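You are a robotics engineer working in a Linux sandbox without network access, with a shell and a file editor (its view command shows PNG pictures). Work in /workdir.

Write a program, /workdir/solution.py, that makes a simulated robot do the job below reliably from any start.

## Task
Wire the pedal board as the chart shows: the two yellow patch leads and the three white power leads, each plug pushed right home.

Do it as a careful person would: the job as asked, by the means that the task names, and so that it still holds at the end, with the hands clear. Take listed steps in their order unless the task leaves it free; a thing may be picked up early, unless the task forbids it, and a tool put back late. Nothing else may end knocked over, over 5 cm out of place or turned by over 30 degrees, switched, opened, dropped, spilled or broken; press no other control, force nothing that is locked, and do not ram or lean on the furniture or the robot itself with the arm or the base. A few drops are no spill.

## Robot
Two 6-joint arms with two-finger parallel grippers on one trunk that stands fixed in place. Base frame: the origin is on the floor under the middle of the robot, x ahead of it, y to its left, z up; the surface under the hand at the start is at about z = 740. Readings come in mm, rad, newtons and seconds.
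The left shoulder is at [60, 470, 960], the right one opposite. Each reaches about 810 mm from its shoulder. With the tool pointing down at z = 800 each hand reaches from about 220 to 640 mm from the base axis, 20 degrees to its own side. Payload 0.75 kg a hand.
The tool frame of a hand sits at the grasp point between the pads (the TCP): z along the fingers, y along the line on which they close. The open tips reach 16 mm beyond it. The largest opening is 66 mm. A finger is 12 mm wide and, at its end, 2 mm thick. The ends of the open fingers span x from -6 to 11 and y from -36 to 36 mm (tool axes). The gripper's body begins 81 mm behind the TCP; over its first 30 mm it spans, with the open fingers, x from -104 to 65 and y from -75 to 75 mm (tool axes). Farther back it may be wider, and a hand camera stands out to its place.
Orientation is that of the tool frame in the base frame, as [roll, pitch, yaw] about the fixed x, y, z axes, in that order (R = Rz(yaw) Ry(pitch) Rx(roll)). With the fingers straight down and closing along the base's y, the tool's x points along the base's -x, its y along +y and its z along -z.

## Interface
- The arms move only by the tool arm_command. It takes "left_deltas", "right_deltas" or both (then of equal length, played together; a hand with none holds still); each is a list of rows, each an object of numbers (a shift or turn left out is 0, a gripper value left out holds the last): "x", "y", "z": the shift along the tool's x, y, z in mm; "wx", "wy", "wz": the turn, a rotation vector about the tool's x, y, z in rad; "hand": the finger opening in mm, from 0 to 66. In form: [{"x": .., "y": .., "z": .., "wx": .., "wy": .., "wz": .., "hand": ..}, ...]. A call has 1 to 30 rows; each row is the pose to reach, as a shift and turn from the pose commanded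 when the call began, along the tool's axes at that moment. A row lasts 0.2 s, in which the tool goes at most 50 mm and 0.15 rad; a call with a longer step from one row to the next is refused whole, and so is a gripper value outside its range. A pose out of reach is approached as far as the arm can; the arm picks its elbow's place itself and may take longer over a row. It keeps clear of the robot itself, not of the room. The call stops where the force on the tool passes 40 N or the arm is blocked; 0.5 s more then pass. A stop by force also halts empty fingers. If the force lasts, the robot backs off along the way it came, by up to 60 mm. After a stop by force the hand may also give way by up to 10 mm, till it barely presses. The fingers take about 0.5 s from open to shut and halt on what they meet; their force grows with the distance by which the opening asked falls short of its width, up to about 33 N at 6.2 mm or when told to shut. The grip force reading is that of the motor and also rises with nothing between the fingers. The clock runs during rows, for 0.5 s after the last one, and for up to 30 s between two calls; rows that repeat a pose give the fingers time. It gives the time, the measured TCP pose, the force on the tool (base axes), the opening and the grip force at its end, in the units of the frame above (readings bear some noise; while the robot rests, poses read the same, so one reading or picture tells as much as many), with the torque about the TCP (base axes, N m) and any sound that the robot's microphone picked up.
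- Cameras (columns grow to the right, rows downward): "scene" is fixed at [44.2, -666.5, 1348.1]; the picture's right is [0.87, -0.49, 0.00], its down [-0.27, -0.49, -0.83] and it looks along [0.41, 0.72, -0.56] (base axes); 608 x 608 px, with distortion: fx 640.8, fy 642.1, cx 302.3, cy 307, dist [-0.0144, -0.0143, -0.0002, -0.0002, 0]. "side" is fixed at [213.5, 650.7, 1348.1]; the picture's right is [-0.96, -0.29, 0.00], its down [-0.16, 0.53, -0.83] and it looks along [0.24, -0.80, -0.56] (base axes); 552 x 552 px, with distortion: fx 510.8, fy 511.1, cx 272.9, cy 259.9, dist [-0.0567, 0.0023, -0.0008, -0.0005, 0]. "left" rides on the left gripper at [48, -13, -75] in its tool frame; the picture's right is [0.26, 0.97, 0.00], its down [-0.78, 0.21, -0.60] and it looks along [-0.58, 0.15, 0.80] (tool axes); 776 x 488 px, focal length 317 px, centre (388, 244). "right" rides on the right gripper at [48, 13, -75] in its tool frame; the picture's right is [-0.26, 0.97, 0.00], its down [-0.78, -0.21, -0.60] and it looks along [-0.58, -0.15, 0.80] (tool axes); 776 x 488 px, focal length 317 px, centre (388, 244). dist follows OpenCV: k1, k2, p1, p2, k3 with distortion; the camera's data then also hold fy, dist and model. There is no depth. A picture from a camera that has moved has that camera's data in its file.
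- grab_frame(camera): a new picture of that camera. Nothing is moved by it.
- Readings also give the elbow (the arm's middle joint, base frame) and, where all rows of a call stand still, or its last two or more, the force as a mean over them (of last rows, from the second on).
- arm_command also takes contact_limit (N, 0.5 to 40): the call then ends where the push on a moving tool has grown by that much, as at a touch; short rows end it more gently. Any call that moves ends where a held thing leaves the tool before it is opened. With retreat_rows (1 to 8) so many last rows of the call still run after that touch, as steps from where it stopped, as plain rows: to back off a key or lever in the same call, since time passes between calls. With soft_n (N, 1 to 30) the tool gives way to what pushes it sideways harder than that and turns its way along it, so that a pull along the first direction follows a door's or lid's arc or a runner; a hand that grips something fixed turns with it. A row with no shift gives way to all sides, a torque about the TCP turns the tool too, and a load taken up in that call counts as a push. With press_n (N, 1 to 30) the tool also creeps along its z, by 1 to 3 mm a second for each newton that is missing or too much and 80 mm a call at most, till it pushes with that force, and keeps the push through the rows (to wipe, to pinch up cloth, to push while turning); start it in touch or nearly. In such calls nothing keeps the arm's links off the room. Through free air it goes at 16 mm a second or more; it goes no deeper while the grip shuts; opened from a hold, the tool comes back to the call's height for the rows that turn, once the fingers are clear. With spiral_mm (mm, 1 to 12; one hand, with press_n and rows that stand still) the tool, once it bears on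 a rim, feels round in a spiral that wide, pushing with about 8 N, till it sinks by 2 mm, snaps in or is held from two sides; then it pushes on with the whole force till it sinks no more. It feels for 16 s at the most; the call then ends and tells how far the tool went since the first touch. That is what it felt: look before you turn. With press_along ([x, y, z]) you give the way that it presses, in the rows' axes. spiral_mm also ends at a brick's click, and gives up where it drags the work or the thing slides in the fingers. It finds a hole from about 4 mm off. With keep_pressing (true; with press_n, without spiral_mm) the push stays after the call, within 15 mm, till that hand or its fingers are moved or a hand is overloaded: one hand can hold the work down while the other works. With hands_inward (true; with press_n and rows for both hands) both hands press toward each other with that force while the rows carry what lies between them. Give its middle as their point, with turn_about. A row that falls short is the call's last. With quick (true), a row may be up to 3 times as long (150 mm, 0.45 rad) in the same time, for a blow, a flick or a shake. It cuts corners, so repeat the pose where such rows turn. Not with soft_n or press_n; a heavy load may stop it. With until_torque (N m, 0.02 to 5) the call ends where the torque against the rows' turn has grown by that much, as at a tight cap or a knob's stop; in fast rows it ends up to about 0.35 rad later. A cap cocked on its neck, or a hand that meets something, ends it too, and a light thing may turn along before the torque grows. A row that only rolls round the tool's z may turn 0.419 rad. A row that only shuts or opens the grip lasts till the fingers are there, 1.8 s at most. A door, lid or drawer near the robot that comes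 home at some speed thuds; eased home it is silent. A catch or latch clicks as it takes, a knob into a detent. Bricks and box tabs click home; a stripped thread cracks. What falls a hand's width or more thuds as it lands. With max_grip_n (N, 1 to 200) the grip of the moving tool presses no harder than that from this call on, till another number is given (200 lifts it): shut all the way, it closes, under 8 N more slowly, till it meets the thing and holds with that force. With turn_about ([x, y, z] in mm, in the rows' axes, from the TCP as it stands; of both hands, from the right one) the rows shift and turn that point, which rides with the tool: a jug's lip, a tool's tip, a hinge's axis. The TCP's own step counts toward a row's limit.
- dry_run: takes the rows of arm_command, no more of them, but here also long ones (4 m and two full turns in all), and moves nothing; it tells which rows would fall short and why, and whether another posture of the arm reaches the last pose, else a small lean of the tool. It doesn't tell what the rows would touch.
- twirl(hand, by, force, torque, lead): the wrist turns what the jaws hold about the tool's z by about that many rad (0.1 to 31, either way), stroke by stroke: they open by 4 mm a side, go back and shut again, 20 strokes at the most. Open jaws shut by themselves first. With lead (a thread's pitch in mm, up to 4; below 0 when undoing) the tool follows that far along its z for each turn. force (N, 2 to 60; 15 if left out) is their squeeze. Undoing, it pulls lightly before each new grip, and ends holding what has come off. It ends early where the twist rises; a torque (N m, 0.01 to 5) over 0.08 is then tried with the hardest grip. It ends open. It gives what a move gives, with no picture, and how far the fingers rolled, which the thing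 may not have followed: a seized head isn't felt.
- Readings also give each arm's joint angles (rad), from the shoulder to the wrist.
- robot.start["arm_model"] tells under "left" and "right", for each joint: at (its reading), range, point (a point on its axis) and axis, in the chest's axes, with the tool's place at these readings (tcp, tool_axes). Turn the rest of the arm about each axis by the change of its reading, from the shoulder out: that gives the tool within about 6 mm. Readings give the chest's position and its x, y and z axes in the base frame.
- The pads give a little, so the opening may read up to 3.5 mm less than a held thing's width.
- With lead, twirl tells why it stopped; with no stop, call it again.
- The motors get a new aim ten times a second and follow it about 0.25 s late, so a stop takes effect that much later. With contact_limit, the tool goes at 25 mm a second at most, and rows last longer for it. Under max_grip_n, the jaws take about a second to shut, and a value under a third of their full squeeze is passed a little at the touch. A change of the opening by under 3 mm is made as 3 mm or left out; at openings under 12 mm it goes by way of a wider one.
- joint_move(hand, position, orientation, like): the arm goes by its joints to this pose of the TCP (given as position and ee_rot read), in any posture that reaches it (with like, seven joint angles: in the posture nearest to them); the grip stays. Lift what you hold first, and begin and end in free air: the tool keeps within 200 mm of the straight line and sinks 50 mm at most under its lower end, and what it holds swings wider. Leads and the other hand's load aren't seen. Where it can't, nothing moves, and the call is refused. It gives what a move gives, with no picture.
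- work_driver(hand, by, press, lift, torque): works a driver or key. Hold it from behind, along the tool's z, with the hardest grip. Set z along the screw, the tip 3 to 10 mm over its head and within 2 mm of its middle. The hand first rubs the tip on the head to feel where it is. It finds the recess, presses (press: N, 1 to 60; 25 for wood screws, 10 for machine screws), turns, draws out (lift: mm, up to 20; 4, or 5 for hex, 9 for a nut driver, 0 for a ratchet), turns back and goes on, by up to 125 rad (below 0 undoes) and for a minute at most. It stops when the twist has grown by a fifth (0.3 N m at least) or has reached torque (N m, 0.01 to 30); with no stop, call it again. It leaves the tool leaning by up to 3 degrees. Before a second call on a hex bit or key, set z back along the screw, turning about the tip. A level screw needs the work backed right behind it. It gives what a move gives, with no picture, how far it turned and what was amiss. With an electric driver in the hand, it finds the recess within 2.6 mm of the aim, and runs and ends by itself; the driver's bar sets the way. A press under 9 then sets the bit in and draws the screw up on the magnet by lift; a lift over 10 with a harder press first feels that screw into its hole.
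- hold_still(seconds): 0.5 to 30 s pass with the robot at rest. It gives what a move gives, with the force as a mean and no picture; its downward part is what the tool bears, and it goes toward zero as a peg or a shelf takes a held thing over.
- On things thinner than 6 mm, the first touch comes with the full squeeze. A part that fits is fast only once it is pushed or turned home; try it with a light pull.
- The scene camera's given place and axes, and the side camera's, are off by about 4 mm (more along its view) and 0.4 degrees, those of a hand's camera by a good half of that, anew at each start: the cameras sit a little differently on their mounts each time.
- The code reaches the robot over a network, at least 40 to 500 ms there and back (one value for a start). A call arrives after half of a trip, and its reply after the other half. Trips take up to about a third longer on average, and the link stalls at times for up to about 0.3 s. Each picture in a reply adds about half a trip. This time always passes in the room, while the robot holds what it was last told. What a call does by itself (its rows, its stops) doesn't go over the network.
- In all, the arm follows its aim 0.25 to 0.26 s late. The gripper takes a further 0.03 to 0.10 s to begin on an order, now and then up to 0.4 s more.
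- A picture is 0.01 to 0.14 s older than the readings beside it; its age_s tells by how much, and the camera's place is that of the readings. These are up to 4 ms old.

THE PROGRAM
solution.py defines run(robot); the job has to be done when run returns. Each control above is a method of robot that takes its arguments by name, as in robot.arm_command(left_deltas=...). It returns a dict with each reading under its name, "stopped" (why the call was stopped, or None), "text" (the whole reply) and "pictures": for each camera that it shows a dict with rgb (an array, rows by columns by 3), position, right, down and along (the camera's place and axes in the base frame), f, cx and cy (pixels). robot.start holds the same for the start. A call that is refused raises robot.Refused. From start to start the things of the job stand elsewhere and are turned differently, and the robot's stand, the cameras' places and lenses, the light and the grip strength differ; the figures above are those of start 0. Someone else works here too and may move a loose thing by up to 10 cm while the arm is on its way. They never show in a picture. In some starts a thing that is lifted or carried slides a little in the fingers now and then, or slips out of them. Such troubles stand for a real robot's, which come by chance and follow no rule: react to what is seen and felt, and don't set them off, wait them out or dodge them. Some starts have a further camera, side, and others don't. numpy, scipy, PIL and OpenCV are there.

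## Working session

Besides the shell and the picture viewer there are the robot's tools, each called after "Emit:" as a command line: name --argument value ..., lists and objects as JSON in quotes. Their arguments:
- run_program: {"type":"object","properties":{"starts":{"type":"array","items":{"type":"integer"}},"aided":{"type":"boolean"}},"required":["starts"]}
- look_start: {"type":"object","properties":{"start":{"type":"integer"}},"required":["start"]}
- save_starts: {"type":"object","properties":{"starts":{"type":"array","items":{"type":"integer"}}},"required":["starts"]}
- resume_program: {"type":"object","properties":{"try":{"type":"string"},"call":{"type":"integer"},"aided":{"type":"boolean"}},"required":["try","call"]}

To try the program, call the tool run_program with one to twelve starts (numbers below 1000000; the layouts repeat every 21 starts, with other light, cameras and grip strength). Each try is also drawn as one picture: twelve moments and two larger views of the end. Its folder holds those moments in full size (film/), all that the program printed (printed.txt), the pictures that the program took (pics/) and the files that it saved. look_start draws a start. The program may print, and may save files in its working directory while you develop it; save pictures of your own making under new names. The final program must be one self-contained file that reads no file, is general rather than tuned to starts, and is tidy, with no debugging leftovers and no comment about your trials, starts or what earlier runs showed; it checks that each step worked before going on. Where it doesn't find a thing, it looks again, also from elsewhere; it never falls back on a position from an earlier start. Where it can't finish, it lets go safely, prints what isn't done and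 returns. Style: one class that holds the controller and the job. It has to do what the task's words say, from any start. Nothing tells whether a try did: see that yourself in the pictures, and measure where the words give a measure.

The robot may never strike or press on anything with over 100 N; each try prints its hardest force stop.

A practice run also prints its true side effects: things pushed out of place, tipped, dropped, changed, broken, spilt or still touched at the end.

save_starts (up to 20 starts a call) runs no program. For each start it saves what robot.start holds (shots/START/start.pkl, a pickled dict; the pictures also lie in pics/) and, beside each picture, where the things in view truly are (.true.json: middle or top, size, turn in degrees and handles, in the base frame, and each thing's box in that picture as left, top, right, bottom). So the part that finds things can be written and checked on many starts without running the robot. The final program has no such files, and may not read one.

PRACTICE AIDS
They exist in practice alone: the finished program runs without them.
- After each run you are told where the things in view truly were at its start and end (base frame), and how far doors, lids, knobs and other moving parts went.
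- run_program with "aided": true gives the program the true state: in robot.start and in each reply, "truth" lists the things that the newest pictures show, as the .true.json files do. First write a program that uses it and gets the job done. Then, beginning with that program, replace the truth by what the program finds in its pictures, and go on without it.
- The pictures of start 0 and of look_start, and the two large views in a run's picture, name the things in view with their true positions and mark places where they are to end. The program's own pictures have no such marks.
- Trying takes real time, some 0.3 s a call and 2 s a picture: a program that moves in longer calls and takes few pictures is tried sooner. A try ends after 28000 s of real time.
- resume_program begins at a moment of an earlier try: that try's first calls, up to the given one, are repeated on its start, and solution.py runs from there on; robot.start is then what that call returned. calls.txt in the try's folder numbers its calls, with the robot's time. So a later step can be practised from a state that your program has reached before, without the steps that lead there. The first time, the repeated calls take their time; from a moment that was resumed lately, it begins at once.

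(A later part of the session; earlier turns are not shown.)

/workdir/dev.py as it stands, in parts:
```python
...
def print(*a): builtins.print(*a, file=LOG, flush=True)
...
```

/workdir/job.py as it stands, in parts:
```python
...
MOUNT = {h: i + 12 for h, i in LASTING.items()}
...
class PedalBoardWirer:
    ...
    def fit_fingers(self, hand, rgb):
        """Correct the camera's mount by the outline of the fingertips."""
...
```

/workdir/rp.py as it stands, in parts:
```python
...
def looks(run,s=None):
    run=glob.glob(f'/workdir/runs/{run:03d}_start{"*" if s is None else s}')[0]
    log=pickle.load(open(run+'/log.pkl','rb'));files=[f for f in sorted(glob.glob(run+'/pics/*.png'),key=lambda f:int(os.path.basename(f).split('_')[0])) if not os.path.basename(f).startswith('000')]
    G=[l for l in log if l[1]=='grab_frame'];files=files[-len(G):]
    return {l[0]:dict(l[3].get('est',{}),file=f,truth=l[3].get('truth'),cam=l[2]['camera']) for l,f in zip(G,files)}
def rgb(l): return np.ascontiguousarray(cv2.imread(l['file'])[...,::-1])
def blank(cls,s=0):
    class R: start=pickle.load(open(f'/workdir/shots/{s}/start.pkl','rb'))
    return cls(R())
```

```bash
cd /workdir; ls runs/040_start604 | head -20; ls runs/040_start604/pics | head -12; cat rp.py; cat dev.py | head -120; grep -h "^  fingers" runs/0{37,38,39,40}_start*/log.txt | head -100
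```

```text
calls.txt
ck_100.pkl
ck_120.pkl
ck_137.pkl
ck_176.pkl
ck_194.pkl
ck_212.pkl
ck_237.pkl
ck_255.pkl
ck_271.pkl
ck_312.pkl
ck_331.pkl
ck_352.pkl
ck_374.pkl
ck_396.pkl
ck_444.pkl
ck_472.pkl
ck_486.pkl
ck_517.pkl
ck_544.pkl
000_left.json
000_left.png
000_right.json
000_right.png
000_scene.json
000_scene.png
000_side.json
000_side.png
003_left.json
003_left.png
004_right.json
004_right.png
import pickle,glob,numpy as np,cv2,os,json
np.set_printoptions(linewidth=200,suppress=True,precision=2)
def looks(run,s=None):
    run=glob.glob(f'/workdir/runs/{run:03d}_start{"*" if s is None else s}')[0]
    log=pickle.load(open(run+'/log.pkl','rb'));files=[f for f in sorted(glob.glob(run+'/pics/*.png'),key=lambda f:int(os.path.basename(f).split('_')[0])) if not os.path.basename(f).startswith('000')]
    G=[l for l in log if l[1]=='grab_frame'];files=files[-len(G):]
    return {l[0]:dict(l[3].get('est',{}),file=f,truth=l[3].get('truth'),cam=l[2]['camera']) for l,f in zip(G,files)}
def rgb(l): return np.ascontiguousarray(cv2.imread(l['file'])[...,::-1])
def blank(cls,s=0):
    class R: start=pickle.load(open(f'/workdir/shots/{s}/start.pkl','rb'))
    return cls(R())


# ======================= development harness =======================
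import pickle, time, os, traceback, sys, builtins
np.set_printoptions(linewidth=200, suppress=True, precision=1)
LOG = open('log.txt', 'w')
def print(*a): builtins.print(*a, file=LOG, flush=True)
f = lambda v, n=1: '[' + ' '.join(f'{x:.{n}f}' for x in v) + ']'
class Proxy:
    def __init__(self, robot):
        self.r = robot; self.start = robot.start; self.Refused = robot.Refused; self.log = []; self.n = 0; self.top = 0
    def __getattr__(self, name):
        def call(**kw):
            out = getattr(self.r, name)(**kw); self.n += 1
            self.log.append((self.n, name, kw if name != 'arm_command' else list(kw), {k: v for k, v in out.items() if k not in ('pictures', 'text')}))
            if out.get('stopped'): print('! STOP', self.n, out['stopped'])
            for l in out.get('text', '').split('\n'):
                if (not l.startswith(('left', 'right', 'chest', 't:', 'taken', 'stop', 'stops')) or 'reach' in l or ' hand' in l) and 'stops so far' not in l and l.strip() != 'heard: snap' and l.strip(): print('! TEXT', self.n, l[:200])
            return out
        return call
class Dev(PedalBoardWirer):
    def look(self, hand, *a, **k):
        before = self.tool(hand); B = PedalBoardWirer.look
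        try: self.rgb = B(self, hand, *a, **k)
        finally:
            d = twist(before, self.tool(hand))
            print(f'    look {self.robot.n} {hand} m={self.arms[hand].matches} tcp', f(self.tool(hand)[:3, 3]), 'corr', f(d[:3]), f(d[3:] * 1000, 0), 'board', f(self.state[:3]), round(self.state[3] * 1000, 1))
            self.robot.log[-1][3]['est'] = dict(hand=hand, camera=self.camera(hand), tool=self.tool(hand), state=self.state.copy(), mount=self.mount(hand), width=self.reading[hand + '_grip_width'], board=self.board(), tilt=self.arms[hand].tilt)
        return self.rgb
    def find_board(self, hand, rgb):
        ok = super().find_board(hand, rgb); print('  find_board', self.robot.n, hand, ok, f(self.state[:3]), round(self.state[3] * 1000, 1)); return ok
    def fit_fingers(self, hand, rgb):
        share = super().fit_fingers(hand, rgb); print('  fingers', hand, round(share, 2), f(self.state[MOUNT[hand]][:3]), f(self.state[MOUNT[hand]][3:] * 1000)); return share
    def fit_plug(self, camera, image, kind, guess, spread, reaches, *a, **k):
        out = super().fit_plug(camera, image, kind, guess, spread, reaches, *a, **k); pose, share = out[:2]
        if reaches[0] > 8:
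            uv, n = self.plug_outline(camera, kind, pose[:3], self.heading(pose[3], pose[4]))
            c = np.int32(np.clip(uv.mean(0), [110, 110], [665, 377]))
            I = cv2.resize(self.rgb[c[1] - 110:c[1] + 110, c[0] - 110:c[0] + 110, ::-1], None, fx=2, fy=2, interpolation=cv2.INTER_CUBIC)
            for u in (uv - c + 110.5) * 2 - .5: cv2.circle(I, np.int32(u * 16), 18, (0, 0, 255), -1, cv2.LINE_AA, 4)
            I = np.ascontiguousarray(I[::-1, ::-1]); cv2.putText(I, f'{self.robot.n} {share:.2f}', (5, 25), 0, .9, (0, 255, 0), 2)
            cv2.imwrite(f'fit{self.robot.n:03d}.jpg', I)
            print('     fit', kind, f(pose[:3]), f(np.degrees(pose[3:])), round(share, 2))
        return out
    def survey(self, *a):
        P = super().survey(*a); print('     seen', *[f'{p.kind[0]}{f([p.pose[0], p.pose[1], np.degrees(p.pose[3])], 0)}{p.share:.2f}/{p.score:.0f}' for p in self.distinct(P)], '| gaps', *[f'{p.kind[0]}{SOCKETS[p.socket]:.0f}:{p.gap:.1f}' for p in self.plugs if p.seated and p.gap is not None]); return P
    def find_leads(self):
        super().find_leads()
        for p in self.plugs: print('  plan', p.kind, f([p.pose[0], p.pose[1], np.degrees(p.pose[3])], 0), p.socket, SOCKETS[p.socket])
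    def wire(self, plug, stage):
        self.cur = plug; print(f'WIRE {self.robot.n} {plug.socket} {SOCKETS[plug.socket]} real {time.time() - T0:.0f}' + (' SHIFT' if stage is not None else ''))
        return super().wire(plug, stage)
    def attempt(self, step, *a):
        def inner():
            try: return step(*a)
            except (Setback, self.robot.Refused) as e:
                print('! SETBACK', self.robot.n, [fr.name for fr in traceback.extract_tb(e.__traceback__)][1:][-5:]); raise
        return super().attempt(inner)
    def next_move(self):
        self.save(str(self.robot.n)); print('  loose', *[f'{p.kind[0]}{f([p.pose[0], p.pose[1], np.degrees(p.pose[3])], 0)}>{SOCKETS[p.socket]:.0f}' + '?' * int(p.slack > STILL) for p in self.loose()])
        out = super().next_move(); t, c = self.forecast([p.pose for p in self.plugs]); i = [p is out[0] for p in self.plugs].index(True); print(f'  forecast {t.min():.2f} now {c[i]:.2f}'); return out
    def inspect(self):
        if not self.loose(): self.save(str(self.robot.n))
        n = self.robot.n; super().inspect()
        if self.robot.n > n: print('INSPECT', self.robot.n, *[f'{p.kind[0]}{SOCKETS[p.socket]:.0f}:{p.gap if p.gap is None else round(p.gap, 1)}' for p in self.plugs])
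    def reseat(self, plug):
        self.cur = plug; print(f'RESEAT {self.robot.n} {plug.socket} {plug.gap}')
        return super().reseat(plug)
    def go(self, hand, *goals, **k):
        arm = self.arms[hand]; q0 = arm.q; super().go(hand, *goals, **k)
        self.robot.log[-1][3]['go'] = dict(hand=hand, q0=q0, q=arm.q, command=arm.command, aim=self.inverse(hand, arm.command, arm.q)[0], miss=twist(goals[-1], self.tool(hand)), lag=arm.lag.copy(), tool=self.tool(hand))
    def pick(self, hand, plug, tilt, *a, **k):
        print(f' PICK {self.robot.n} {hand} tilt {np.degrees(tilt):.0f}' + (f' SKEW {np.degrees(k["skew"]):.0f}' if k.get('skew') else '') + ' at', f([plug.pose[0], plug.pose[1], np.degrees(plug.pose[3])], 0))
        try: super().pick(hand, plug, tilt, *a, **k)
        finally: self.show(hand, f'   picked {self.tool(hand)[2, 3] - self.grasp_pose(plug.kind, plug.pose, self.arms[hand].tilt)[2, 3]:.1f} pitch {np.degrees(plug.pose[4]):.0f} tilt {np.degrees(self.arms[hand].tilt):.0f}')
    def grip(self, hand, opening, rows=2):
        r = self.reading; g = self.robot.log[-1][3].get('go') if self.robot.log else None
        ok = super().grip(hand, opening, rows)
        if opening == 0 and g: print('   shut', self.robot.n, 'miss', f(g['miss'][:3]), 'F', f(r[hand + '_contact_force'], 0), 'w', r[hand + '_grip_width'], '->', self.reading[hand + '_grip_width'], f(self.reading[hand + '_contact_force'], 0))
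        return ok
    def clutter(self, plug):
        pts = super().clutter(plug); n = self.in_the_way(plug.kind, pts, 0) + self.over_pin(plug.kind, pts); print("  clutter", self.robot.n, n, "pin", self.over_pin(plug.kind, pts))
        if n:
            hand = self.robot.log[-1][2]['camera']; way = self.heading(plug.pose[3])
            V = self.rectify(self.rgb, self.camera(hand), plug.pose[:3], way, np.cross(EZ, way), (342, 202), 2.)[..., ::-1].copy()
            for a, b in np.int32(pts[(abs(pts) < [85, 50]).all(1)]): V[2 * (b + 50), 2 * (a + 85)] = (0, 0, 255)
            cv2.putText(V, f'{self.robot.n} n{n}', (2, 14), 0, .5, (0, 255, 0), 1); cv2.imwrite(f'clut{self.robot.n:03d}.jpg', V)
        return pts
    def way_out(self, plug, points):
        t = time.process_time(); out = super().way_out(plug, points); (ahead, skew), shift, pose, st = out
        print(f'! SLIDE {self.robot.n} {plug.socket} at', f([plug.pose[0], plug.pose[1], np.degrees(plug.pose[3])], 0), f'site {ahead} skew {np.degrees(skew):.0f} by', f(shift[:2], 0), f'tilt {10 * (st.argmin() % 6)} strain {st.min():.1f} cpu {time.process_time() - t:.1f}'); return out
    def lay(self, hand, plug, pose, *a):
        print(f' LAY {self.robot.n}', f(pose)); super().lay(hand, plug, pose, *a)
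    def push(self, hand, plug, *a, **k):
        self.show(hand, '      at  ', True); n = self.robot.n
        ok = super().push(hand, plug, *a, **k); self.show(hand, f' PUSH {ok} snap {self.snapped} n {self.robot.n - n} max {self.peak_force} roll {np.degrees(self.arms[hand].roll):.0f} q {f(self.arms[hand].q, 2)}', True); self.peak_force = 0; return ok
    def make_fast(self, hand, plug):
        ok = super().make_fast(hand, plug)
        if not self.snapped: print(f' FAST {self.robot.n} {ok}')
        return ok
    peak_force = 0
    def press(self, hand, kind, force, *a, **k):
        self.peak_force = max(self.peak_force, force)
        try: super().press(hand, kind, force, *a, **k)
        finally: self.show(hand, f'      F {force:2.0f}' + ' SNAP' * self.snapped, True)
    def save(self, name):
        d = {k: v for k, v in self.__dict__.items() if k not in ('robot', 'rgb', 'landmarks')}
        d['reading'] = {k: v for k, v in d['reading'].items() if k != 'pictures'}
        pickle.dump(d, open(f'ck_{name}.pkl', 'wb'))
    @classmethod
    def load(cls, robot, run, n):
        j = cls.__new__(cls); j.__dict__.update(pickle.load(open(f'/workdir/runs/{run}/ck_{n}.pkl', 'rb'))); j.robot = robot; robot.n = n
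        j.landmarks = j.draw_landmarks()
        return j
    def show(self, hand, tag='', tip=False):
        r = self.reading; arm = self.arms[hand]
        P = self.held(hand) @ frame(place=[TIP[self.cur.kind], 0, 0]) if tip else self.tool(hand)
        print(tag, self.robot.n, f(P[:3, 3] - ([0, SOCKETS[self.cur.socket], 0] if tip else 0)), f(np.degrees([P[1, 0], P[2, 0]])) if tip else '', 'F', f(self.board()[:3, :3].T @ r[hand + '_contact_force']), 'w', r[hand + '_grip_width'], r[hand + '_grasp_force'])
def run(robot):
    global T0
  fingers left 0.92 [0.4 2.3 -1.2] [-1.1 -0.4 -2.5]
  fingers right 0.99 [0.4 2.5 -0.7] [-0.5 0.6 -2.5]
  fingers left 0.94 [-2.4 0.4 1.3] [0.5 -0.2 -0.9]
  fingers right 0.94 [-2.4 1.8 2.0] [-0.2 0.1 -3.0]
  fingers left 0.99 [1.5 0.8 1.3] [-1.2 1.1 0.4]
  fingers right 0.92 [0.7 -1.2 0.5] [1.2 1.5 -0.2]
  fingers left 0.99 [-2.7 0.5 0.1] [0.4 -1.0 -1.0]
  fingers right 0.88 [-1.1 0.4 2.5] [-1.4 0.6 2.1]
  fingers left 0.93 [4.0 4.4 -3.7] [-2.5 1.1 -2.8]
  fingers right 0.86 [1.5 -0.9 1.8] [-1.7 1.3 4.2]
  fingers left 0.9 [3.1 -1.5 -1.4] [0.6 2.0 -0.3]
  fingers right 0.93 [2.6 -0.4 0.6] [0.2 1.9 1.1]
  fingers left 0.85 [-4.9 0.2 3.2] [1.0 -1.1 0.0]
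  fingers right 0.92 [2.1 0.7 0.2] [0.9 1.2 -2.2]
  fingers left 0.93 [2.5 1.5 -1.1] [-0.7 1.0 -1.2]
  fingers right 0.96 [1.6 2.8 -1.4] [0.1 0.6 -2.9]
  fingers left 0.9 [-0.5 0.2 -1.2] [2.2 0.2 -5.7]
  fingers right 0.97 [2.7 -0.5 -3.0] [0.3 0.9 0.2]
  fingers left 0.93 [5.2 2.4 -2.0] [0.2 2.1 -5.0]
  fingers right 0.83 [5.1 0.1 -0.4] [-0.3 2.6 1.8]
  fingers left 0.89 [-1.4 -0.5 0.1] [1.5 0.1 -2.4]
  fingers right 0.86 [-0.3 -0.1 1.5] [-0.2 0.9 -0.1]
  fingers left 0.89 [1.4 -1.4 2.2] [2.2 1.8 -2.3]
  fingers right 0.93 [2.6 -0.3 -1.2] [1.4 0.9 -0.1]
  fingers left 1.0 [-3.7 3.2 0.9] [-0.4 -1.1 -4.3]
  fingers right 0.96 [-2.4 0.1 -0.5] [-1.1 -1.2 0.7]
  fingers left 0.9 [-0.4 -0.5 1.5] [1.4 0.9 -2.4]
  fingers right 0.93 [1.8 -2.0 -0.2] [1.2 1.4 0.8]
  fingers left 0.94 [1.2 -0.6 -0.5] [0.5 1.1 -0.6]
  fingers right 0.97 [-1.2 -0.2 1.5] [-1.5 0.5 1.6]
  fingers left 0.93 [0.2 -0.7 0.5] [0.4 0.6 0.7]
  fingers right 0.85 [-2.5 -3.6 -0.1] [4.0 -1.6 -1.5]
  fingers left 0.57 [-0.3 -2.0 1.1] [0.8 0.5 0.9]
  fingers right 1.0 [-0.2 -0.8 -0.1] [-0.2 0.6 2.0]
  fingers left 0.93 [-2.7 3.5 -0.2] [-0.8 -0.8 -4.6]
  fingers right 0.96 [-0.8 0.9 1.9] [-0.2 0.8 -0.7]
  fingers left 0.92 [-0.5 -0.3 2.0] [0.3 1.0 -0.6]
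  fingers right 0.92 [1.1 3.0 -0.4] [-3.7 0.8 3.0]
  fingers left 0.96 [0.0 1.2 2.8] [-0.5 1.1 0.5]
  fingers right 0.97 [-2.5 1.8 3.9] [-3.4 -0.2 3.5]
  fingers left 0.9 [2.3 0.5 2.2] [-0.6 2.5 0.2]
  fingers right 0.99 [3.2 -0.9 -0.7] [-1.4 1.4 2.7]
  fingers left 0.89 [-0.9 -0.5 -0.1] [1.4 -0.2 -1.8]
  fingers right 0.93 [3.1 -1.0 -3.3] [1.4 0.7 0.4]
  fingers left 0.9 [2.8 -0.0 -3.3] [-1.4 0.6 1.0]
  fingers right 0.99 [1.7 2.1 -5.2] [-0.9 -0.5 1.3]
  fingers left 0.99 [-1.6 0.4 -0.3] [0.5 -0.2 -0.8]
  fingers right 0.99 [0.4 -0.1 -1.6] [-1.0 0.0 2.0]
  fingers left 0.9 [-0.4 -0.5 1.4] [1.3 0.8 -2.6]
  fingers right 0.93 [1.8 -2.0 -0.2] [1.2 1.4 0.9]
  fingers left 0.99 [-1.6 0.4 -0.4] [0.6 -0.3 -0.9]
  fingers right 0.99 [0.4 -0.1 -1.6] [-0.9 0.1 1.9]
  fingers left 0.92 [1.5 1.2 -0.6] [-0.8 0.7 -0.0]
  fingers left 0.96 [1.5 1.2 -0.6] [-1.0 0.9 0.4]
  fingers right 0.99 [0.1 2.5 1.2] [-1.7 0.6 -1.0]
  fingers right 0.99 [0.1 2.5 1.2] [-1.6 0.6 -1.1]
  fingers left 0.93 [-0.3 -2.7 2.2] [1.8 0.8 0.3]
  fingers right 0.86 [0.9 -1.4 -0.6] [1.0 0.2 -0.7]
  fingers left 0.36 [0.0 0.0 0.0] [0.0 0.0 0.0]
  fingers right 0.94 [-2.2 -3.2 3.8] [2.7 0.6 0.2]
  fingers left 0.93 [-0.8 -0.1 0.3] [1.2 -0.2 -2.0]
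  fingers right 0.74 [-2.0 1.5 2.2] [0.1 0.2 -3.2]
  fingers left 0.92 [-0.7 0.7 -1.2] [1.2 -0.3 -3.5]
  fingers right 0.96 [1.4 1.3 0.4] [-0.7 1.5 -0.1]
  fingers left 0.89 [1.3 -0.5 0.1] [-1.1 0.7 1.4]
  fingers right 0.93 [5.1 -0.2 -3.1] [2.8 1.8 -2.8]
  fingers left 0.89 [-0.8 0.7 -0.2] [0.5 0.1 -2.3]
  fingers right 0.93 [-0.7 -0.7 0.4] [-1.8 0.4 3.5]
  fingers left 0.99 [0.3 1.3 0.0] [-0.6 0.1 -1.4]
  fingers right 0.94 [1.8 1.4 -0.8] [-0.8 0.9 0.5]
  fingers left 0.89 [2.8 -1.3 -4.0] [1.3 0.1 -1.7]
  fingers right 0.88 [-0.5 -1.8 -2.6] [2.1 -0.7 -1.2]
  fingers left 0.94 [0.8 -0.6 -1.4] [-0.1 0.5 -1.0]
  fingers right 0.97 [0.7 -1.7 2.4] [0.7 1.5 -0.5]
```

```bash
cd /workdir; cat runs/040_start604/pics/003_left.json; echo; head -8 runs/040_start604/log.txt; head -8 runs/040_start604/calls.txt | cut -c1-200; ls shots | wc -l; ls -d runs/* | wc -l
cat > ff.py <<'E'
import pickle,glob,numpy as np,cv2,os,json,sys
from job import *
from rp import *
def load(run,hand):
    m=json.load(open(f'{run}/pics/000_{hand}.json')); return m,np.ascontiguousarray(cv2.imread(f'{run}/pics/000_{hand}.png')[...,::-1])
j=blank(PedalBoardWirer)
print(j.arms['left'].mount, j.arms['right'].mount)
m,I=load('runs/040_start604','left'); print(m)
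E
python3 ff.py
```

```text
{"position": [326.0, 254.9, 1148.2], "right": [-0.2536, 0.9671, 0.0235], "down": [0.7922, 0.1936, 0.5788], "along": [0.5551, 0.1654, -0.8151], "f": 317.2, "cx": 388.0, "cy": 244.0, "age_s": 0.047}
    look 3 left m=0 tcp [-158.6 229.1 285.6] corr [0.0 0.0 0.0] [0 0 0] board [0.0 0.0 0.0] 0.0
  fingers left 0.36 [0.0 0.0 0.0] [0.0 0.0 0.0]
  find_board 3 left True [28.5 135.5 2.7] -23.4
    look 4 right m=0 tcp [-203.1 -202.6 192.8] corr [0.0 0.0 0.0] [0 0 0] board [28.5 135.5 2.7] -23.4
  fingers right 0.94 [-2.2 -3.2 3.8] [2.7 0.6 0.2]
  find_board 4 right True [15.9 119.4 2.6] -80.5
    look 7 left m=13 tcp [-139.1 199.8 142.4] corr [5.3 -0.6 1.1] [-6 6 3] board [14.1 120.5 2.8] -66.3
     seen y[-111 75 355]1.00/149 w[-40 -20 0]0.91/154 w[-63 198 351]0.98/131 w[-55 245 351]0.98/123 w[-40 -68 0]0.98/114 y[-128 439 92]0.66/68 | gaps
1 0.9 s joint_move
2 1.8 s joint_move
3 1.8 s grab_frame
4 5.3 s grab_frame
5 13.8 s arm_command
6 16.4 s arm_command
7 16.5 s grab_frame
8 20.1 s arm_command
46
200
[[  0.26  -0.78  -0.58  47.76]
 [  0.97   0.21   0.15 -13.27]
 [ -0.    -0.6    0.8  -75.48]
 [  0.     0.     0.     1.  ]] [[ -0.26  -0.78  -0.58  47.75]
 [  0.97  -0.21  -0.15  11.61]
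 [ -0.    -0.6    0.8  -75.81]
 [  0.     0.     0.     1.  ]]
{'position': [326.4, 254.5, 1138.5], 'right': [-0.2538, 0.9672, 0.0117], 'down': [0.7843, 0.1987, 0.5877], 'along': [0.5661, 0.1584, -0.809], 'f': 317.2, 'cx': 388.0, 'cy': 244.0, 'age_s': 0.021}
```

View /workdir/runs/040_start604/pics/003_left.png

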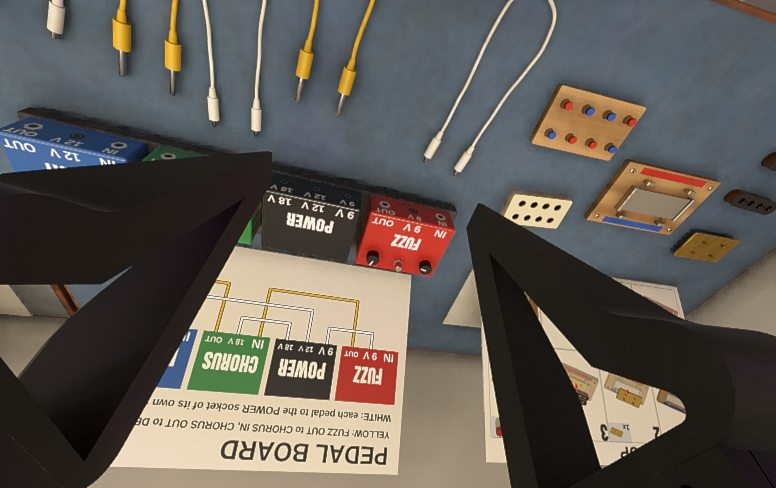

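```bash
cd /workdir; cat > ff.py <<'E'
import pickle,glob,numpy as np,cv2,os,json,sys
from job import *
from rp import *
from scipy.spatial.transform import Rotation
run='runs/040_start604'
L=looks(40,604)
log=pickle.load(open(run+'/log.pkl','rb'))
j=blank(PedalBoardWirer)
cov0=j.cov.copy()
j.arms['left'].mount=L[3]['mount']
for n,l in L.items():
    if l['cam']!='left' or l['width']<60: continue
    j.state=np.zeros(40); j.cov=cov0.copy(); j.reading={'left_grip_width':l['width']}
    s=j.fit_fingers('left',rgb(l)); print(n,round(s,2),j.state[MOUNT['left']][:3],j.state[MOUNT['left']][3:]*1000, l['tool'][:3,3])
    if n>150:break
E
python3 ff.py
```

```text
3 0.36 [0. 0. 0.] [0. 0. 0.] [-158.61  229.12  285.6 ]
7 0.89 [ 3.31  4.16 -0.78] [-2.62  1.76 -1.97] [-139.12  199.82  142.44]
9 0.92 [ 3.3   4.18 -0.73] [-2.29  1.81 -2.22] [-146.56   71.02  139.22]
11 0.89 [ 3.32  4.2  -0.75] [-2.24  1.67 -2.05] [-146.    -70.61  137.29]
16 0.93 [ 3.24  4.25 -0.54] [-1.27  1.75 -2.64] [-109.08  246.29  142.64]
30 0.88 [ 3.37  4.18 -0.82] [-2.08  1.49 -2.46] [-100.77  194.98  139.26]
32 0.9 [ 3.35  4.14 -0.88] [-2.45  1.8  -2.21] [-144.84  198.95  141.85]
34 0.83 [ 3.3   4.14 -0.78] [-2.23  1.78 -2.62] [-91.01 135.41 139.22]
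37 0.83 [ 3.33  4.19 -0.83] [-2.    1.73 -2.32] [-102.12  -19.5   138.2 ]
53 0.96 [ 3.37  4.16 -0.82] [-2.31  1.52 -2.43] [-172.71   84.02  142.28]
55 0.85 [ 3.31  4.22 -0.84] [-1.81  1.94 -2.25] [-100.7     6.57  139.59]
73 0.89 [ 3.37  4.19 -0.86] [-2.05  1.71 -2.33] [-145.82 -108.43  137.52]
79 0.93 [ 3.36  4.18 -0.85] [-2.12  1.71 -2.34] [-143.93 -151.14  138.85]
95 0.81 [ 3.33  4.23 -0.83] [-1.8   1.77 -2.21] [-99.57  -6.6  138.84]
97 0.85 [ 3.36  4.15 -0.88] [-2.27  1.8  -2.37] [-136.77 -112.47  139.56]
103 0.89 [ 3.36  4.16 -0.86] [-2.23  1.71 -2.37] [-146.95 -108.94  139.94]
115 0.85 [ 3.3   4.23 -0.78] [-1.99  1.85 -2.02] [-99.23  -9.24 139.24]
117 0.89 [ 3.34  4.19 -0.8 ] [-2.27  1.68 -2.1 ] [-140.34 -105.27  138.66]
123 0.89 [ 3.35  4.19 -0.8 ] [-2.25  1.69 -2.09] [-145.74 -109.68  139.  ]
135 0.86 [ 3.4   4.23 -0.94] [-1.87  1.6  -2.04] [-98.25  -6.15 140.  ]
137 0.89 [ 3.39  4.19 -0.86] [-2.47  1.59 -2.16] [-147.15 -118.6   138.34]
139 0.89 [ 3.4   4.18 -0.91] [-2.16  1.68 -2.07] [-146.24 -108.99  139.  ]
173 0.88 [ 3.26  4.27 -0.64] [-1.88  1.64 -2.01] [-98.79  -4.07 142.93]
```

```bash
cd /workdir; diff old/job_v14.py job.py | head -220; cat exp5.py
```

```text
48a49
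> SKEWS = np.radians([0, -25, 25, -45, 45])  # turns of the fingers against a plug that is awkward to get at
50c51
< STEPS, PATIENCE = 55, 6
---
> STEPS, STOPS, PATIENCE = 55, 7, 6
103c104
<         self.plugs, self.arms, self.snapped = [], {}, False
---
>         self.plugs, self.arms, self.snapped, self.stops = [], {}, False, 0
111c112
<                 matches=0, sighted=False, fixed=False, anchored=False,
---
>                 matches=0, sighted=False, fixed=False, anchored=False, caught=False,
216a218
>             self.stops += any(word in str(self.reading['stopped']) for word in ('force', 'blocked'))
270,273c272,275
<         if not self.play(hand, poses + poses[-1:], opening):
<             raise Setback(self.reading['stopped'] or 'the arm cannot follow')
<         if norm(twist(self.tool(hand), here)[:3]) > 25:
<             raise Setback('the arm did not get there')
---
>         played = self.play(hand, poses + poses[-1:], opening)
>         arm.caught = not played or norm(twist(self.tool(hand), here)[:3]) > 25
>         if arm.caught:
>             raise Setback(self.reading['stopped'] or 'the arm did not get there')
645c647
<     def grasp_pose(self, kind, pose, tilt, up=0., roll=0., ahead=0.):
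---
>     def grasp_pose(self, kind, pose, tilt, up=0., roll=0., ahead=0., skew=0.):
647c649
<         back = max(14, 14 + 16 * np.sin(tilt) - 8.3 * np.cos(tilt)) - ahead
---
>         back = max(0, 16 * np.sin(tilt) - 8.3 * np.cos(tilt))
649c651,656
<         return self.plug_frame(pose) @ frame(rot(roll * EX)) @ self.posed([-back, 0, rise], tilt)
---
>         site = frame(rot(skew * EZ) @ rot(roll * EX), (ahead - 14) * EX)
>         return self.plug_frame(pose) @ site @ self.posed([-back, 0, rise], tilt)
> 
>     @staticmethod
>     def opening(kind, skew):
>         return 2 * RADIUS[kind] + 8 + 25 * skew ** 2
651,655c658,664
<     def cramped(self, pose):
<         """Whether the fingers, which widen toward the hand, would bear on a seated plug in this tool pose."""
<         points = [(x, plug.pose[1], 0, 1) for plug in self.plugs if plug.seated for x in range(-32, 0, 5)]
<         x, y, z, _ = inv(pose) @ np.reshape(points, (-1, 4)).T
<         return ((z < 16) & (abs(x - 1) < 16 - .27 * z) & (abs(y) < 26 - .42 * z)).any()
---
>     def cramped(self, pose, opening):
>         """The cost of the fingers, which widen toward the hand, bearing on a seated plug or on its sleeve."""
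>         points = [(x, plug.pose[1], 0, 1) for plug in self.plugs if plug.seated for x in range(-52, 0, 5)]
>         points = np.reshape(points, (-1, 4)).T
>         x, y, z, _ = inv(pose) @ points
>         touched = (z < 16) & (abs(x - 1) < 16 - .27 * z) & (abs(y) < 16.5 + opening / 2 - .42 * z)
>         return np.where(points[0] < -35, 3.5, CRAMPED)[touched].max(initial=0)
657c666
<     def grasp_costs(self, kind, pose, ahead=0.):
---
>     def grasp_costs(self, kind, pose, ahead=0., skew=0.):
659c668
<         poses = [self.grasp_pose(kind, pose, tilt, ahead=ahead) for tilt in TILTS]
---
>         poses = [self.grasp_pose(kind, pose, tilt, ahead=ahead, skew=skew) for tilt in TILTS]
661c670
<         return strains + [CRAMPED * self.cramped(grasp) for grasp in poses]
---
>         return strains + [self.cramped(grasp, self.opening(kind, skew)) + 7 * abs(skew) for grasp in poses]
850c859
<         """Where along its length to pinch a plug that is hemmed in, the pose to slide it to and the strains.
---
>         """Where and how far askew to pinch a plug that is hemmed in, the pose to slide it to and the strains.
854,857c863,871
<         for ahead, along, aside in product(SITES, (-45, -25, 0, 25, 45), (-25, 0, 25)):
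<             if along < 0 or (along or aside) and ahead > -SLEEVE_END / 2:
<                 pose = plug.pose + np.r_[rot(plug.pose[3] * EZ) @ [along, aside, 0], 0, 0]
<                 strains = self.grasp_costs(kind, plug.pose, ahead) + self.grasp_costs(kind, pose, ahead) + TILTS
---
>         for ahead, skew in product(SITES, SKEWS):
>             start = self.grasp_costs(kind, plug.pose, ahead, skew) + TILTS
>             swing = (14 - ahead) * (self.heading(plug.pose[3] + skew) - self.heading(plug.pose[3]))
>             for along, aside in product((-45, -25, 0, 25, 45), (-25, 0, 25)):
>                 if along >= 0 and not ((along or aside) and ahead > -SLEEVE_END / 2):
>                     continue
>                 shift = rot(plug.pose[3] * EZ) @ [along, aside, 0]
>                 pose = plug.pose + np.r_[shift + swing, skew, 0]
>                 strains = start + self.grasp_costs(kind, pose, ahead)
862c876
<                 sideways = abs(pose[1] - plug.pose[1]) * self.overhung(plug, 35)
---
>                 sideways = abs(shift[1]) * self.overhung(plug, 35)
864,865c878,879
<                 effort = SITES[ahead] + np.hypot(along, aside) / 10 + strains.min() + stuck
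<                 ways.append((swept + left + 5 * edge + 20 * sideways + effort, ahead, pose, strains))
---
>                 effort = SITES[ahead] + norm(shift) / 10 + strains.min() + stuck
>                 ways.append((swept + left + 5 * edge + 20 * sideways + effort, (ahead, skew), shift, pose, strains))
882a897,906
>     def backed_out(self, hand, level):
>         """The pose from which to lift the hand to this level.
> 
>         By a seated lead, which its fingers may lie under, or when it was caught, it first leaves along their length."""
>         here = self.tool(hand)
>         near = here[0, 3] > -110 and any(plug.seated and abs(plug.pose[1] - here[1, 3]) < 70 for plug in self.plugs)
>         way = max(60 * self.arms[hand].caught, near * (here[2, 3] - min(level, 15)) / here[2, 2])
>         poses = [shifted(here, *-way * share * here[:3, 2]) for share in (1, .75, .5, .25)]
>         return next((pose for pose in poses if self.strain(hand, pose) < np.inf), here)
> 
887c911,912
<         start, end = (shifted(pose, z=max(0, level - pose[2, 3])) for pose in (self.tool(hand), goal))
---
>         out = self.backed_out(hand, level)
>         start, end = (shifted(pose, z=max(0, level - pose[2, 3])) for pose in (out, goal))
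889c914
<         path = [start]
---
>         path = [out, start]
1053,1054c1078,1079
<     def check_grip(self, hand, kind):
<         if abs(self.reading[hand + '_grip_width'] - (2 * RADIUS[kind] - 1.7)) > 1.2:
---
>     def check_grip(self, hand, kind, spare=0.):
>         if not -1.2 < self.reading[hand + '_grip_width'] - (2 * RADIUS[kind] - 1.7) < 1.2 + spare:
1071c1096
<     def pinch(self, hand, plug, tilt, roll=0., ahead=0., leeway=7.):
---
>     def pinch(self, hand, plug, tilt, roll=0., ahead=0., skew=0., leeway=7.):
1074a1100,1103
>         def over(tilt, up, back=0.):
>             pose = self.grasp_pose(kind, plug.pose, tilt, up, roll, ahead, skew)
>             return shifted(pose, *-(back + slant * max(0, up)) * self.heading(plug.pose[3] + skew))
> 
1076,1079c1105,1106
<         arm.tilt, arm.roll = tilt, roll
<         slant = np.tan(tilt) * self.overhung(plug, 55)
<         above = self.grasp_pose(kind, plug.pose, tilt, 55, roll, min(ahead, 0) - 55 * slant)
<         self.travel(hand, above, 70, 2 * RADIUS[kind] + 8)
---
>         arm.tilt, arm.roll, slant = tilt, roll, np.tan(tilt) * self.overhung(plug, 55)
>         self.travel(hand, over(tilt, 55, max(0, ahead)), 70, self.opening(kind, skew))
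1087c1114
<             strains = [min(50, self.strain(hand, self.grasp_pose(kind, plug.pose, t, 0, roll, ahead))) for t in TILTS]
---
>             strains = [min(50, self.strain(hand, over(other, 0))) for other in TILTS]
1089c1116
<             self.go(hand, self.grasp_pose(kind, plug.pose, arm.tilt, up, roll, ahead - up * slant), stride=12)
---
>             self.go(hand, over(arm.tilt, up), stride=12)
1091c1118
<         if self.settle(hand, self.grasp_pose(kind, plug.pose, arm.tilt, up, roll, ahead), [2.5, 2, 1.5], 3)[2] > leeway:
---
>         if self.settle(hand, over(arm.tilt, up), [2.5, 2, 1.5], 3)[2] > leeway:
1097c1124
<     def pick(self, hand, plug, tilt, roll=0.):
---
>     def pick(self, hand, plug, tilt, roll=0., skew=0.):
1099,1101c1126,1128
<         arm, kind = self.arms[hand], plug.kind
<         up = self.pinch(hand, plug, tilt, roll, leeway=7 if plug.seated or plug.fails > 2 else 3.5)
<         self.check_grip(hand, kind)
---
>         arm, kind, (x, y, _, yaw, _) = self.arms[hand], plug.kind, plug.pose
>         up = self.pinch(hand, plug, tilt, roll, 0., skew, 7 if plug.seated or plug.fails > 2 else 3.5)
>         self.check_grip(hand, kind, 15 * abs(skew))
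1103c1130,1133
<         arm.source = np.r_[min(plug.pose[0], -TIP[kind] - 30), plug.pose[1], TABLE + RADIUS[kind], plug.pose[3], 0]
---
>         arm.source = np.array([min(x, -TIP[kind] - 30), y, TABLE + RADIUS[kind], yaw + skew, 0])
>         if skew:
>             self.go(hand, shifted(self.tool(hand), min(0, -50 - x), 0, 3), stride=12)
>             self.check_grip(hand, kind)
1108c1138
<         ahead, pose, strains = self.way_out(plug, points)
---
>         (ahead, skew), shift, pose, strains = self.way_out(plug, points)
1111,1112c1141,1142
<         self.pinch(hand, plug, tilt, ahead=ahead)
<         if self.reading[hand + '_grip_width'] > 2 * RADIUS[plug.kind]:
---
>         self.pinch(hand, plug, tilt, ahead=ahead, skew=skew)
>         if self.reading[hand + '_grip_width'] > self.opening(plug.kind, skew) - 8:
1114c1144
<         self.go(hand, shifted(self.tool(hand), *(pose - plug.pose)[:2], 1), stride=8)
---
>         self.go(hand, shifted(self.tool(hand), *shift + EZ), stride=8)
1140,1141c1170,1171
<         here = self.tool(hand)
<         self.go(hand, shifted(here, *rot(arm.roll * EX)[:, 2] * max(0, 60 - here[2, 3])), stride=20)
---
>         out = self.backed_out(hand, 60)
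>         self.go(hand, out, shifted(out, *rot(arm.roll * EX)[:, 2] * max(0, 60 - out[2, 3])), stride=20)
1236c1266,1267
<         grasps, sockets = self.grasp_costs(plug.kind, plug.pose), self.socket_costs(plug.kind, plug.socket)
---
>         skew = min(SKEWS, key=lambda skew: self.grasp_costs(plug.kind, plug.pose, skew=skew).min())
>         grasps, sockets = self.grasp_costs(plug.kind, plug.pose, skew=skew), self.socket_costs(plug.kind, plug.socket)
1242c1273
<         if stage is None and costs.min() > sockets.min() + RELAY:
---
>         if stage is None and costs.min() > grasps.min() + sockets.min() + RELAY:
1248c1279
<         self.pick(hand, plug, tilt)
---
>         self.pick(hand, plug, tilt, skew=skew)
1341c1372
<         """Work until every plug has been seen home, then clear the hands and tell what is left undone."""
---
>         """Work until every plug has been seen home or the arms keep snagging; clear the hands, tell what is left."""
1343c1374
<             if self.attempt(self.advance) is False:
---
>             if self.stops >= STOPS or self.attempt(self.advance) is False:
class Foot(Dev):
    def find_leads(self):
        super().find_leads()
        rng = np.random.default_rng(int(abs(self.state[0]) * 1e6) % 100000)
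        whites = [p for p in self.plugs if p.kind == 'white']; used = []
        for i in range(0, 6, 2):
            plug = whites[i + rng.integers(2)]
            self.locate()
            spots = []
            for _ in range(60):
                s = rng.choice([155, -25, -105, -155]); y = s + rng.choice([-1, 1]) * rng.uniform(15, 50)
                yaw = np.radians(rng.uniform(0, 55)) * np.sign(y - s) * (1 if rng.random() < .8 else -.5)
                pose = np.array([-9 * np.cos(yaw) - rng.uniform(3, 12), y, TABLE + 5.5, yaw, 0])
                costs = self.grasp_costs('white', plug.pose) + self.grasp_costs('white', pose)
                if costs.min() < 3 and all(abs(y - u) > 60 for u in used) and norm(pose[:2] - plug.partner.pose[:2]) < 220:
                    spots.append((abs(y - plug.pose[1]) + 100 * rng.random() + 60 * abs(yaw - (y - plug.partner.pose[1]) / 200), pose))
            if spots and plug.slack <= STILL:
                pose = min(spots, key=lambda s: s[0])[1]; used.append(pose[1]); print('! PROVOKE', plug.socket, f([pose[0], pose[1], np.degrees(pose[3])], 0))
                self.attempt(self.wire, plug, pose); self.recover()
        for p in whites: p.turns = 2
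        self.locate(); print('! PROVOKED', self.robot.n)
def experiment(robot):
    Foot(robot).run()
```

```bash
cd /workdir; for s in 610 621; do echo == $s; grep -n "^! \|^WIRE\|^ PICK\|^Setback\|^ LAY" runs/040_start$s/log.txt | cut -c1-170 | head -60; done
```

```text
== 610
25:! PROVOKE DELAY 12 V [-14 -201 13]
26:WIRE 14 DELAY 12 V -195.0 real 67 SHIFT
30: PICK 16 right tilt 10 at [-95 -255 344]
37: LAY 24 [-14.0 -201.2 -40.5 0.2 0.0]
40:! PROVOKE CHORUS 18 V [-16 -61 -31]
41:WIRE 30 CHORUS 18 V -65.0 real 125 SHIFT
45: PICK 32 right tilt 30 at [-66 -29 -3]
52: LAY 40 [-16.4 -60.6 -40.5 -0.5 0.0]
55:! PROVOKE POWER 9 V [-18 171 13]
56:WIRE 46 POWER 9 V 105.0 real 202 SHIFT
60: PICK 49 left tilt 20 at [-102 168 342]
67: LAY 57 [-18.0 170.6 -40.5 0.2 0.0]
72:! PROVOKED 65
75:WIRE 65 CHORUS OUT -105.0 real 285
79: PICK 68 right tilt 40 at [-93 -67 352]
108:WIRE 99 DELAY IN -155.0 real 416
112: PICK 101 right tilt 30 at [-29 -146 1]
140:WIRE 131 CHORUS IN -25.0 real 529
144: PICK 134 left tilt 40 at [-86 69 333]
176:WIRE 168 FUZZ OUT 155.0 real 673
180: PICK 170 left tilt 40 at [-57 126 41]
218:WIRE 209 POWER 9 V 105.0 real 809
222:! SLIDE 212 POWER 9 V at [-29 171 26] site 10 skew 0 by [-51 3] tilt 50 strain 4.4 cpu 4.0
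228:! STOP 222 stopped in row 7 (left hand): the force on the tool passed its limit at 40 N (the readings are from after the stop); the commanded pose is now the measured
229:! TEXT 222 stopped in row 7 (left hand): the force on the tool passed its limit at 40 N (the readings are from after the stop); the commanded pose is now the measured
230:! SETBACK 222 ['wire', 'slide_out', 'release', 'go', 'go']
231:Setback: stopped in row 7 (left hand): the force on the tool passed its limit at 40 N (the readings are from after the stop); the commanded pose is now the measured o
237:WIRE 227 POWER 18 V 25.0 real 912
241: PICK 230 right tilt 40 at [-9 27 349]
265:WIRE 258 CHORUS 18 V -65.0 real 1024
269:! SLIDE 260 CHORUS 18 V at [-9 -46 350] site -10 skew 0 by [-44 8] tilt 50 strain 4.4 cpu 4.6
279:WIRE 274 CHORUS 18 V -65.0 real 1113
283: PICK 276 right tilt 40 at [-46 -36 352]
306:WIRE 301 POWER 9 V 105.0 real 1208
310:! SLIDE 304 POWER 9 V at [-7 191 39] site -10 skew -45 by [-51 -9] tilt 50 strain 9.9 cpu 4.7
319: PICK 318 left tilt 40 at [-1 155 0]
331:! STOP 329 stopped in row 3 (left hand): the arm was blocked; the commanded pose is now the measured one
332:! TEXT 329 stopped in row 3 (left hand): the arm was blocked; the commanded pose is now the measured one
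334:! SETBACK 329 ['make_fast', 'push', 'push', 'press', 'press']
335:Setback: stopped in row 3 (left hand): the arm was blocked; the commanded pose is now the measured one
339: PICK 334 left tilt 40 at [-0 155 0]
361:WIRE 351 POWER 9 V 105.0 real 1401
365:! SLIDE 353 POWER 9 V at [-44 163 9] site -10 skew 0 by [-25 -4] tilt 20 strain 0.3 cpu 4.2
375:WIRE 365 POWER 9 V 105.0 real 1469
379: PICK 367 left tilt 40 at [-68 157 12]
402:WIRE 392 FUZZ 9 V 195.0 real 1568
406: PICK 394 left tilt 40 at [-28 225 12]
429:WIRE 419 POWER 12 V 65.0 real 1657
433: PICK 421 right tilt 40 at [-45 -187 354]
467:WIRE 464 DELAY 12 V -195.0 real 1875
471: PICK 466 right tilt 40 SKEW 25 at [-24 -200 327]
== 621
25:! PROVOKE FUZZ 9 V [-18 205 2]
26:WIRE 14 FUZZ 9 V 195.0 real 68 SHIFT
31: PICK 16 left tilt 20 at [-65 287 27]
38: LAY 24 [-18.3 204.8 -40.5 0.0 0.0]
43:! PROVOKE POWER 18 V [-14 -45 -3]
44:WIRE 32 POWER 18 V 25.0 real 156 SHIFT
48: PICK 35 right tilt 20 at [-111 -6 19]
55: LAY 43 [-14.3 -44.5 -40.5 -0.1 0.0]
58:! PROVOKE POWER 12 V [-17 -201 -20]
59:WIRE 49 POWER 12 V 65.0 real 232 SHIFT
63: PICK 51 right tilt 20 at [-47 -220 356]
70: LAY 59 [-17.5 -200.5 -40.5 -0.3 0.0]
73:! PROVOKED 65
76:WIRE 65 CHORUS OUT -105.0 real 305 SHIFT
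80: PICK 67 right tilt 20 at [-107 -122 329]
87: LAY 75 [-66.2 -82.3 -39.0 -0.3 0.0]
94:WIRE 83 DELAY IN -155.0 real 396
98:! SLIDE 85 DELAY IN at [-132 -165 316] site -10 skew 0 by [17 18] tilt 0 strain 0.0 cpu 4.4
110:WIRE 99 DELAY IN -155.0 real 481
114: PICK 101 right tilt 40 at [-114 -147 318]
154:WIRE 140 CHORUS OUT -105.0 real 657
158:! SLIDE 142 CHORUS OUT at [-58 -67 30] site -19 skew 0 by [-9 -34] tilt 0 strain 0.0 cpu 4.0
170:WIRE 156 CHORUS OUT -105.0 real 736
174: PICK 158 right tilt 30 at [-50 -74 33]
207:WIRE 193 CHORUS IN -25.0 real 870
211: PICK 196 right tilt 40 at [-119 80 11]
242:WIRE 232 FUZZ OUT 155.0 real 1021
246: PICK 235 left tilt 40 at [-132 131 66]
277:WIRE 269 POWER 9 V 105.0 real 1170
281: PICK 272 left tilt 40 at [-43 245 35]
304:WIRE 297 FUZZ 9 V 195.0 real 1283
308:! SLIDE 299 FUZZ 9 V at [-37 176 44] site 10 skew 0 by [-35 0] tilt 50 strain 4.4 cpu 4.2
314:! STOP 311 stopped in row 8 (left hand): the force on the tool passed its limit at 40 N (the readings are from after the stop); the commanded pose is now the measured
315:! TEXT 311 stopped in row 8 (left hand): the force on the tool passed its limit at 40 N (the readings are from after the stop); the commanded pose is now the measured
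316:! SETBACK 311 ['wire', 'slide_out', 'release', 'go', 'go']
317:Setback: stopped in row 8 (left hand): the force on the tool passed its limit at 40 N (the readings are from after the stop); the commanded pose is now the measured o
322: PICK 316 left tilt 40 at [-1 155 0]
344:WIRE 333 FUZZ 9 V 195.0 real 1478
348:! SLIDE 335 FUZZ 9 V at [-21 176 40] site 10 skew -45 by [-35 3] tilt 50 strain 9.9 cpu 6.0
358:WIRE 349 FUZZ 9 V 195.0 real 1569
362: PICK 351 left tilt 50 at [-44 194 48]
384:WIRE 375 POWER 18 V 25.0 real 1693
388:! SLIDE 378 POWER 18 V at [-12 -40 338] site 0 skew 25 by [-9 -23] tilt 50 strain 10.9 cpu 3.4
398:WIRE 392 POWER 18 V 25.0 real 1782
402: PICK 394 right tilt 50 SKEW 25 at [-15 -56 336]
428:WIRE 425 CHORUS 18 V -65.0 real 1922
432: PICK 427 right tilt 40 at [-80 -93 327]
454:WIRE 451 POWER 12 V 65.0 real 2034
458:! SLIDE 453 POWER 12 V at [-15 -186 345] site -10 skew 0 by [-24 7] tilt 50 strain 4.4 cpu 6.3
468:WIRE 467 POWER 12 V 65.0 real 2137
472: PICK 469 right tilt 40 at [-30 -187 340]
497:WIRE 499 DELAY 12 V -195.0 real 2305
501: PICK 501 right tilt 40 at [-75 -241 305]
```

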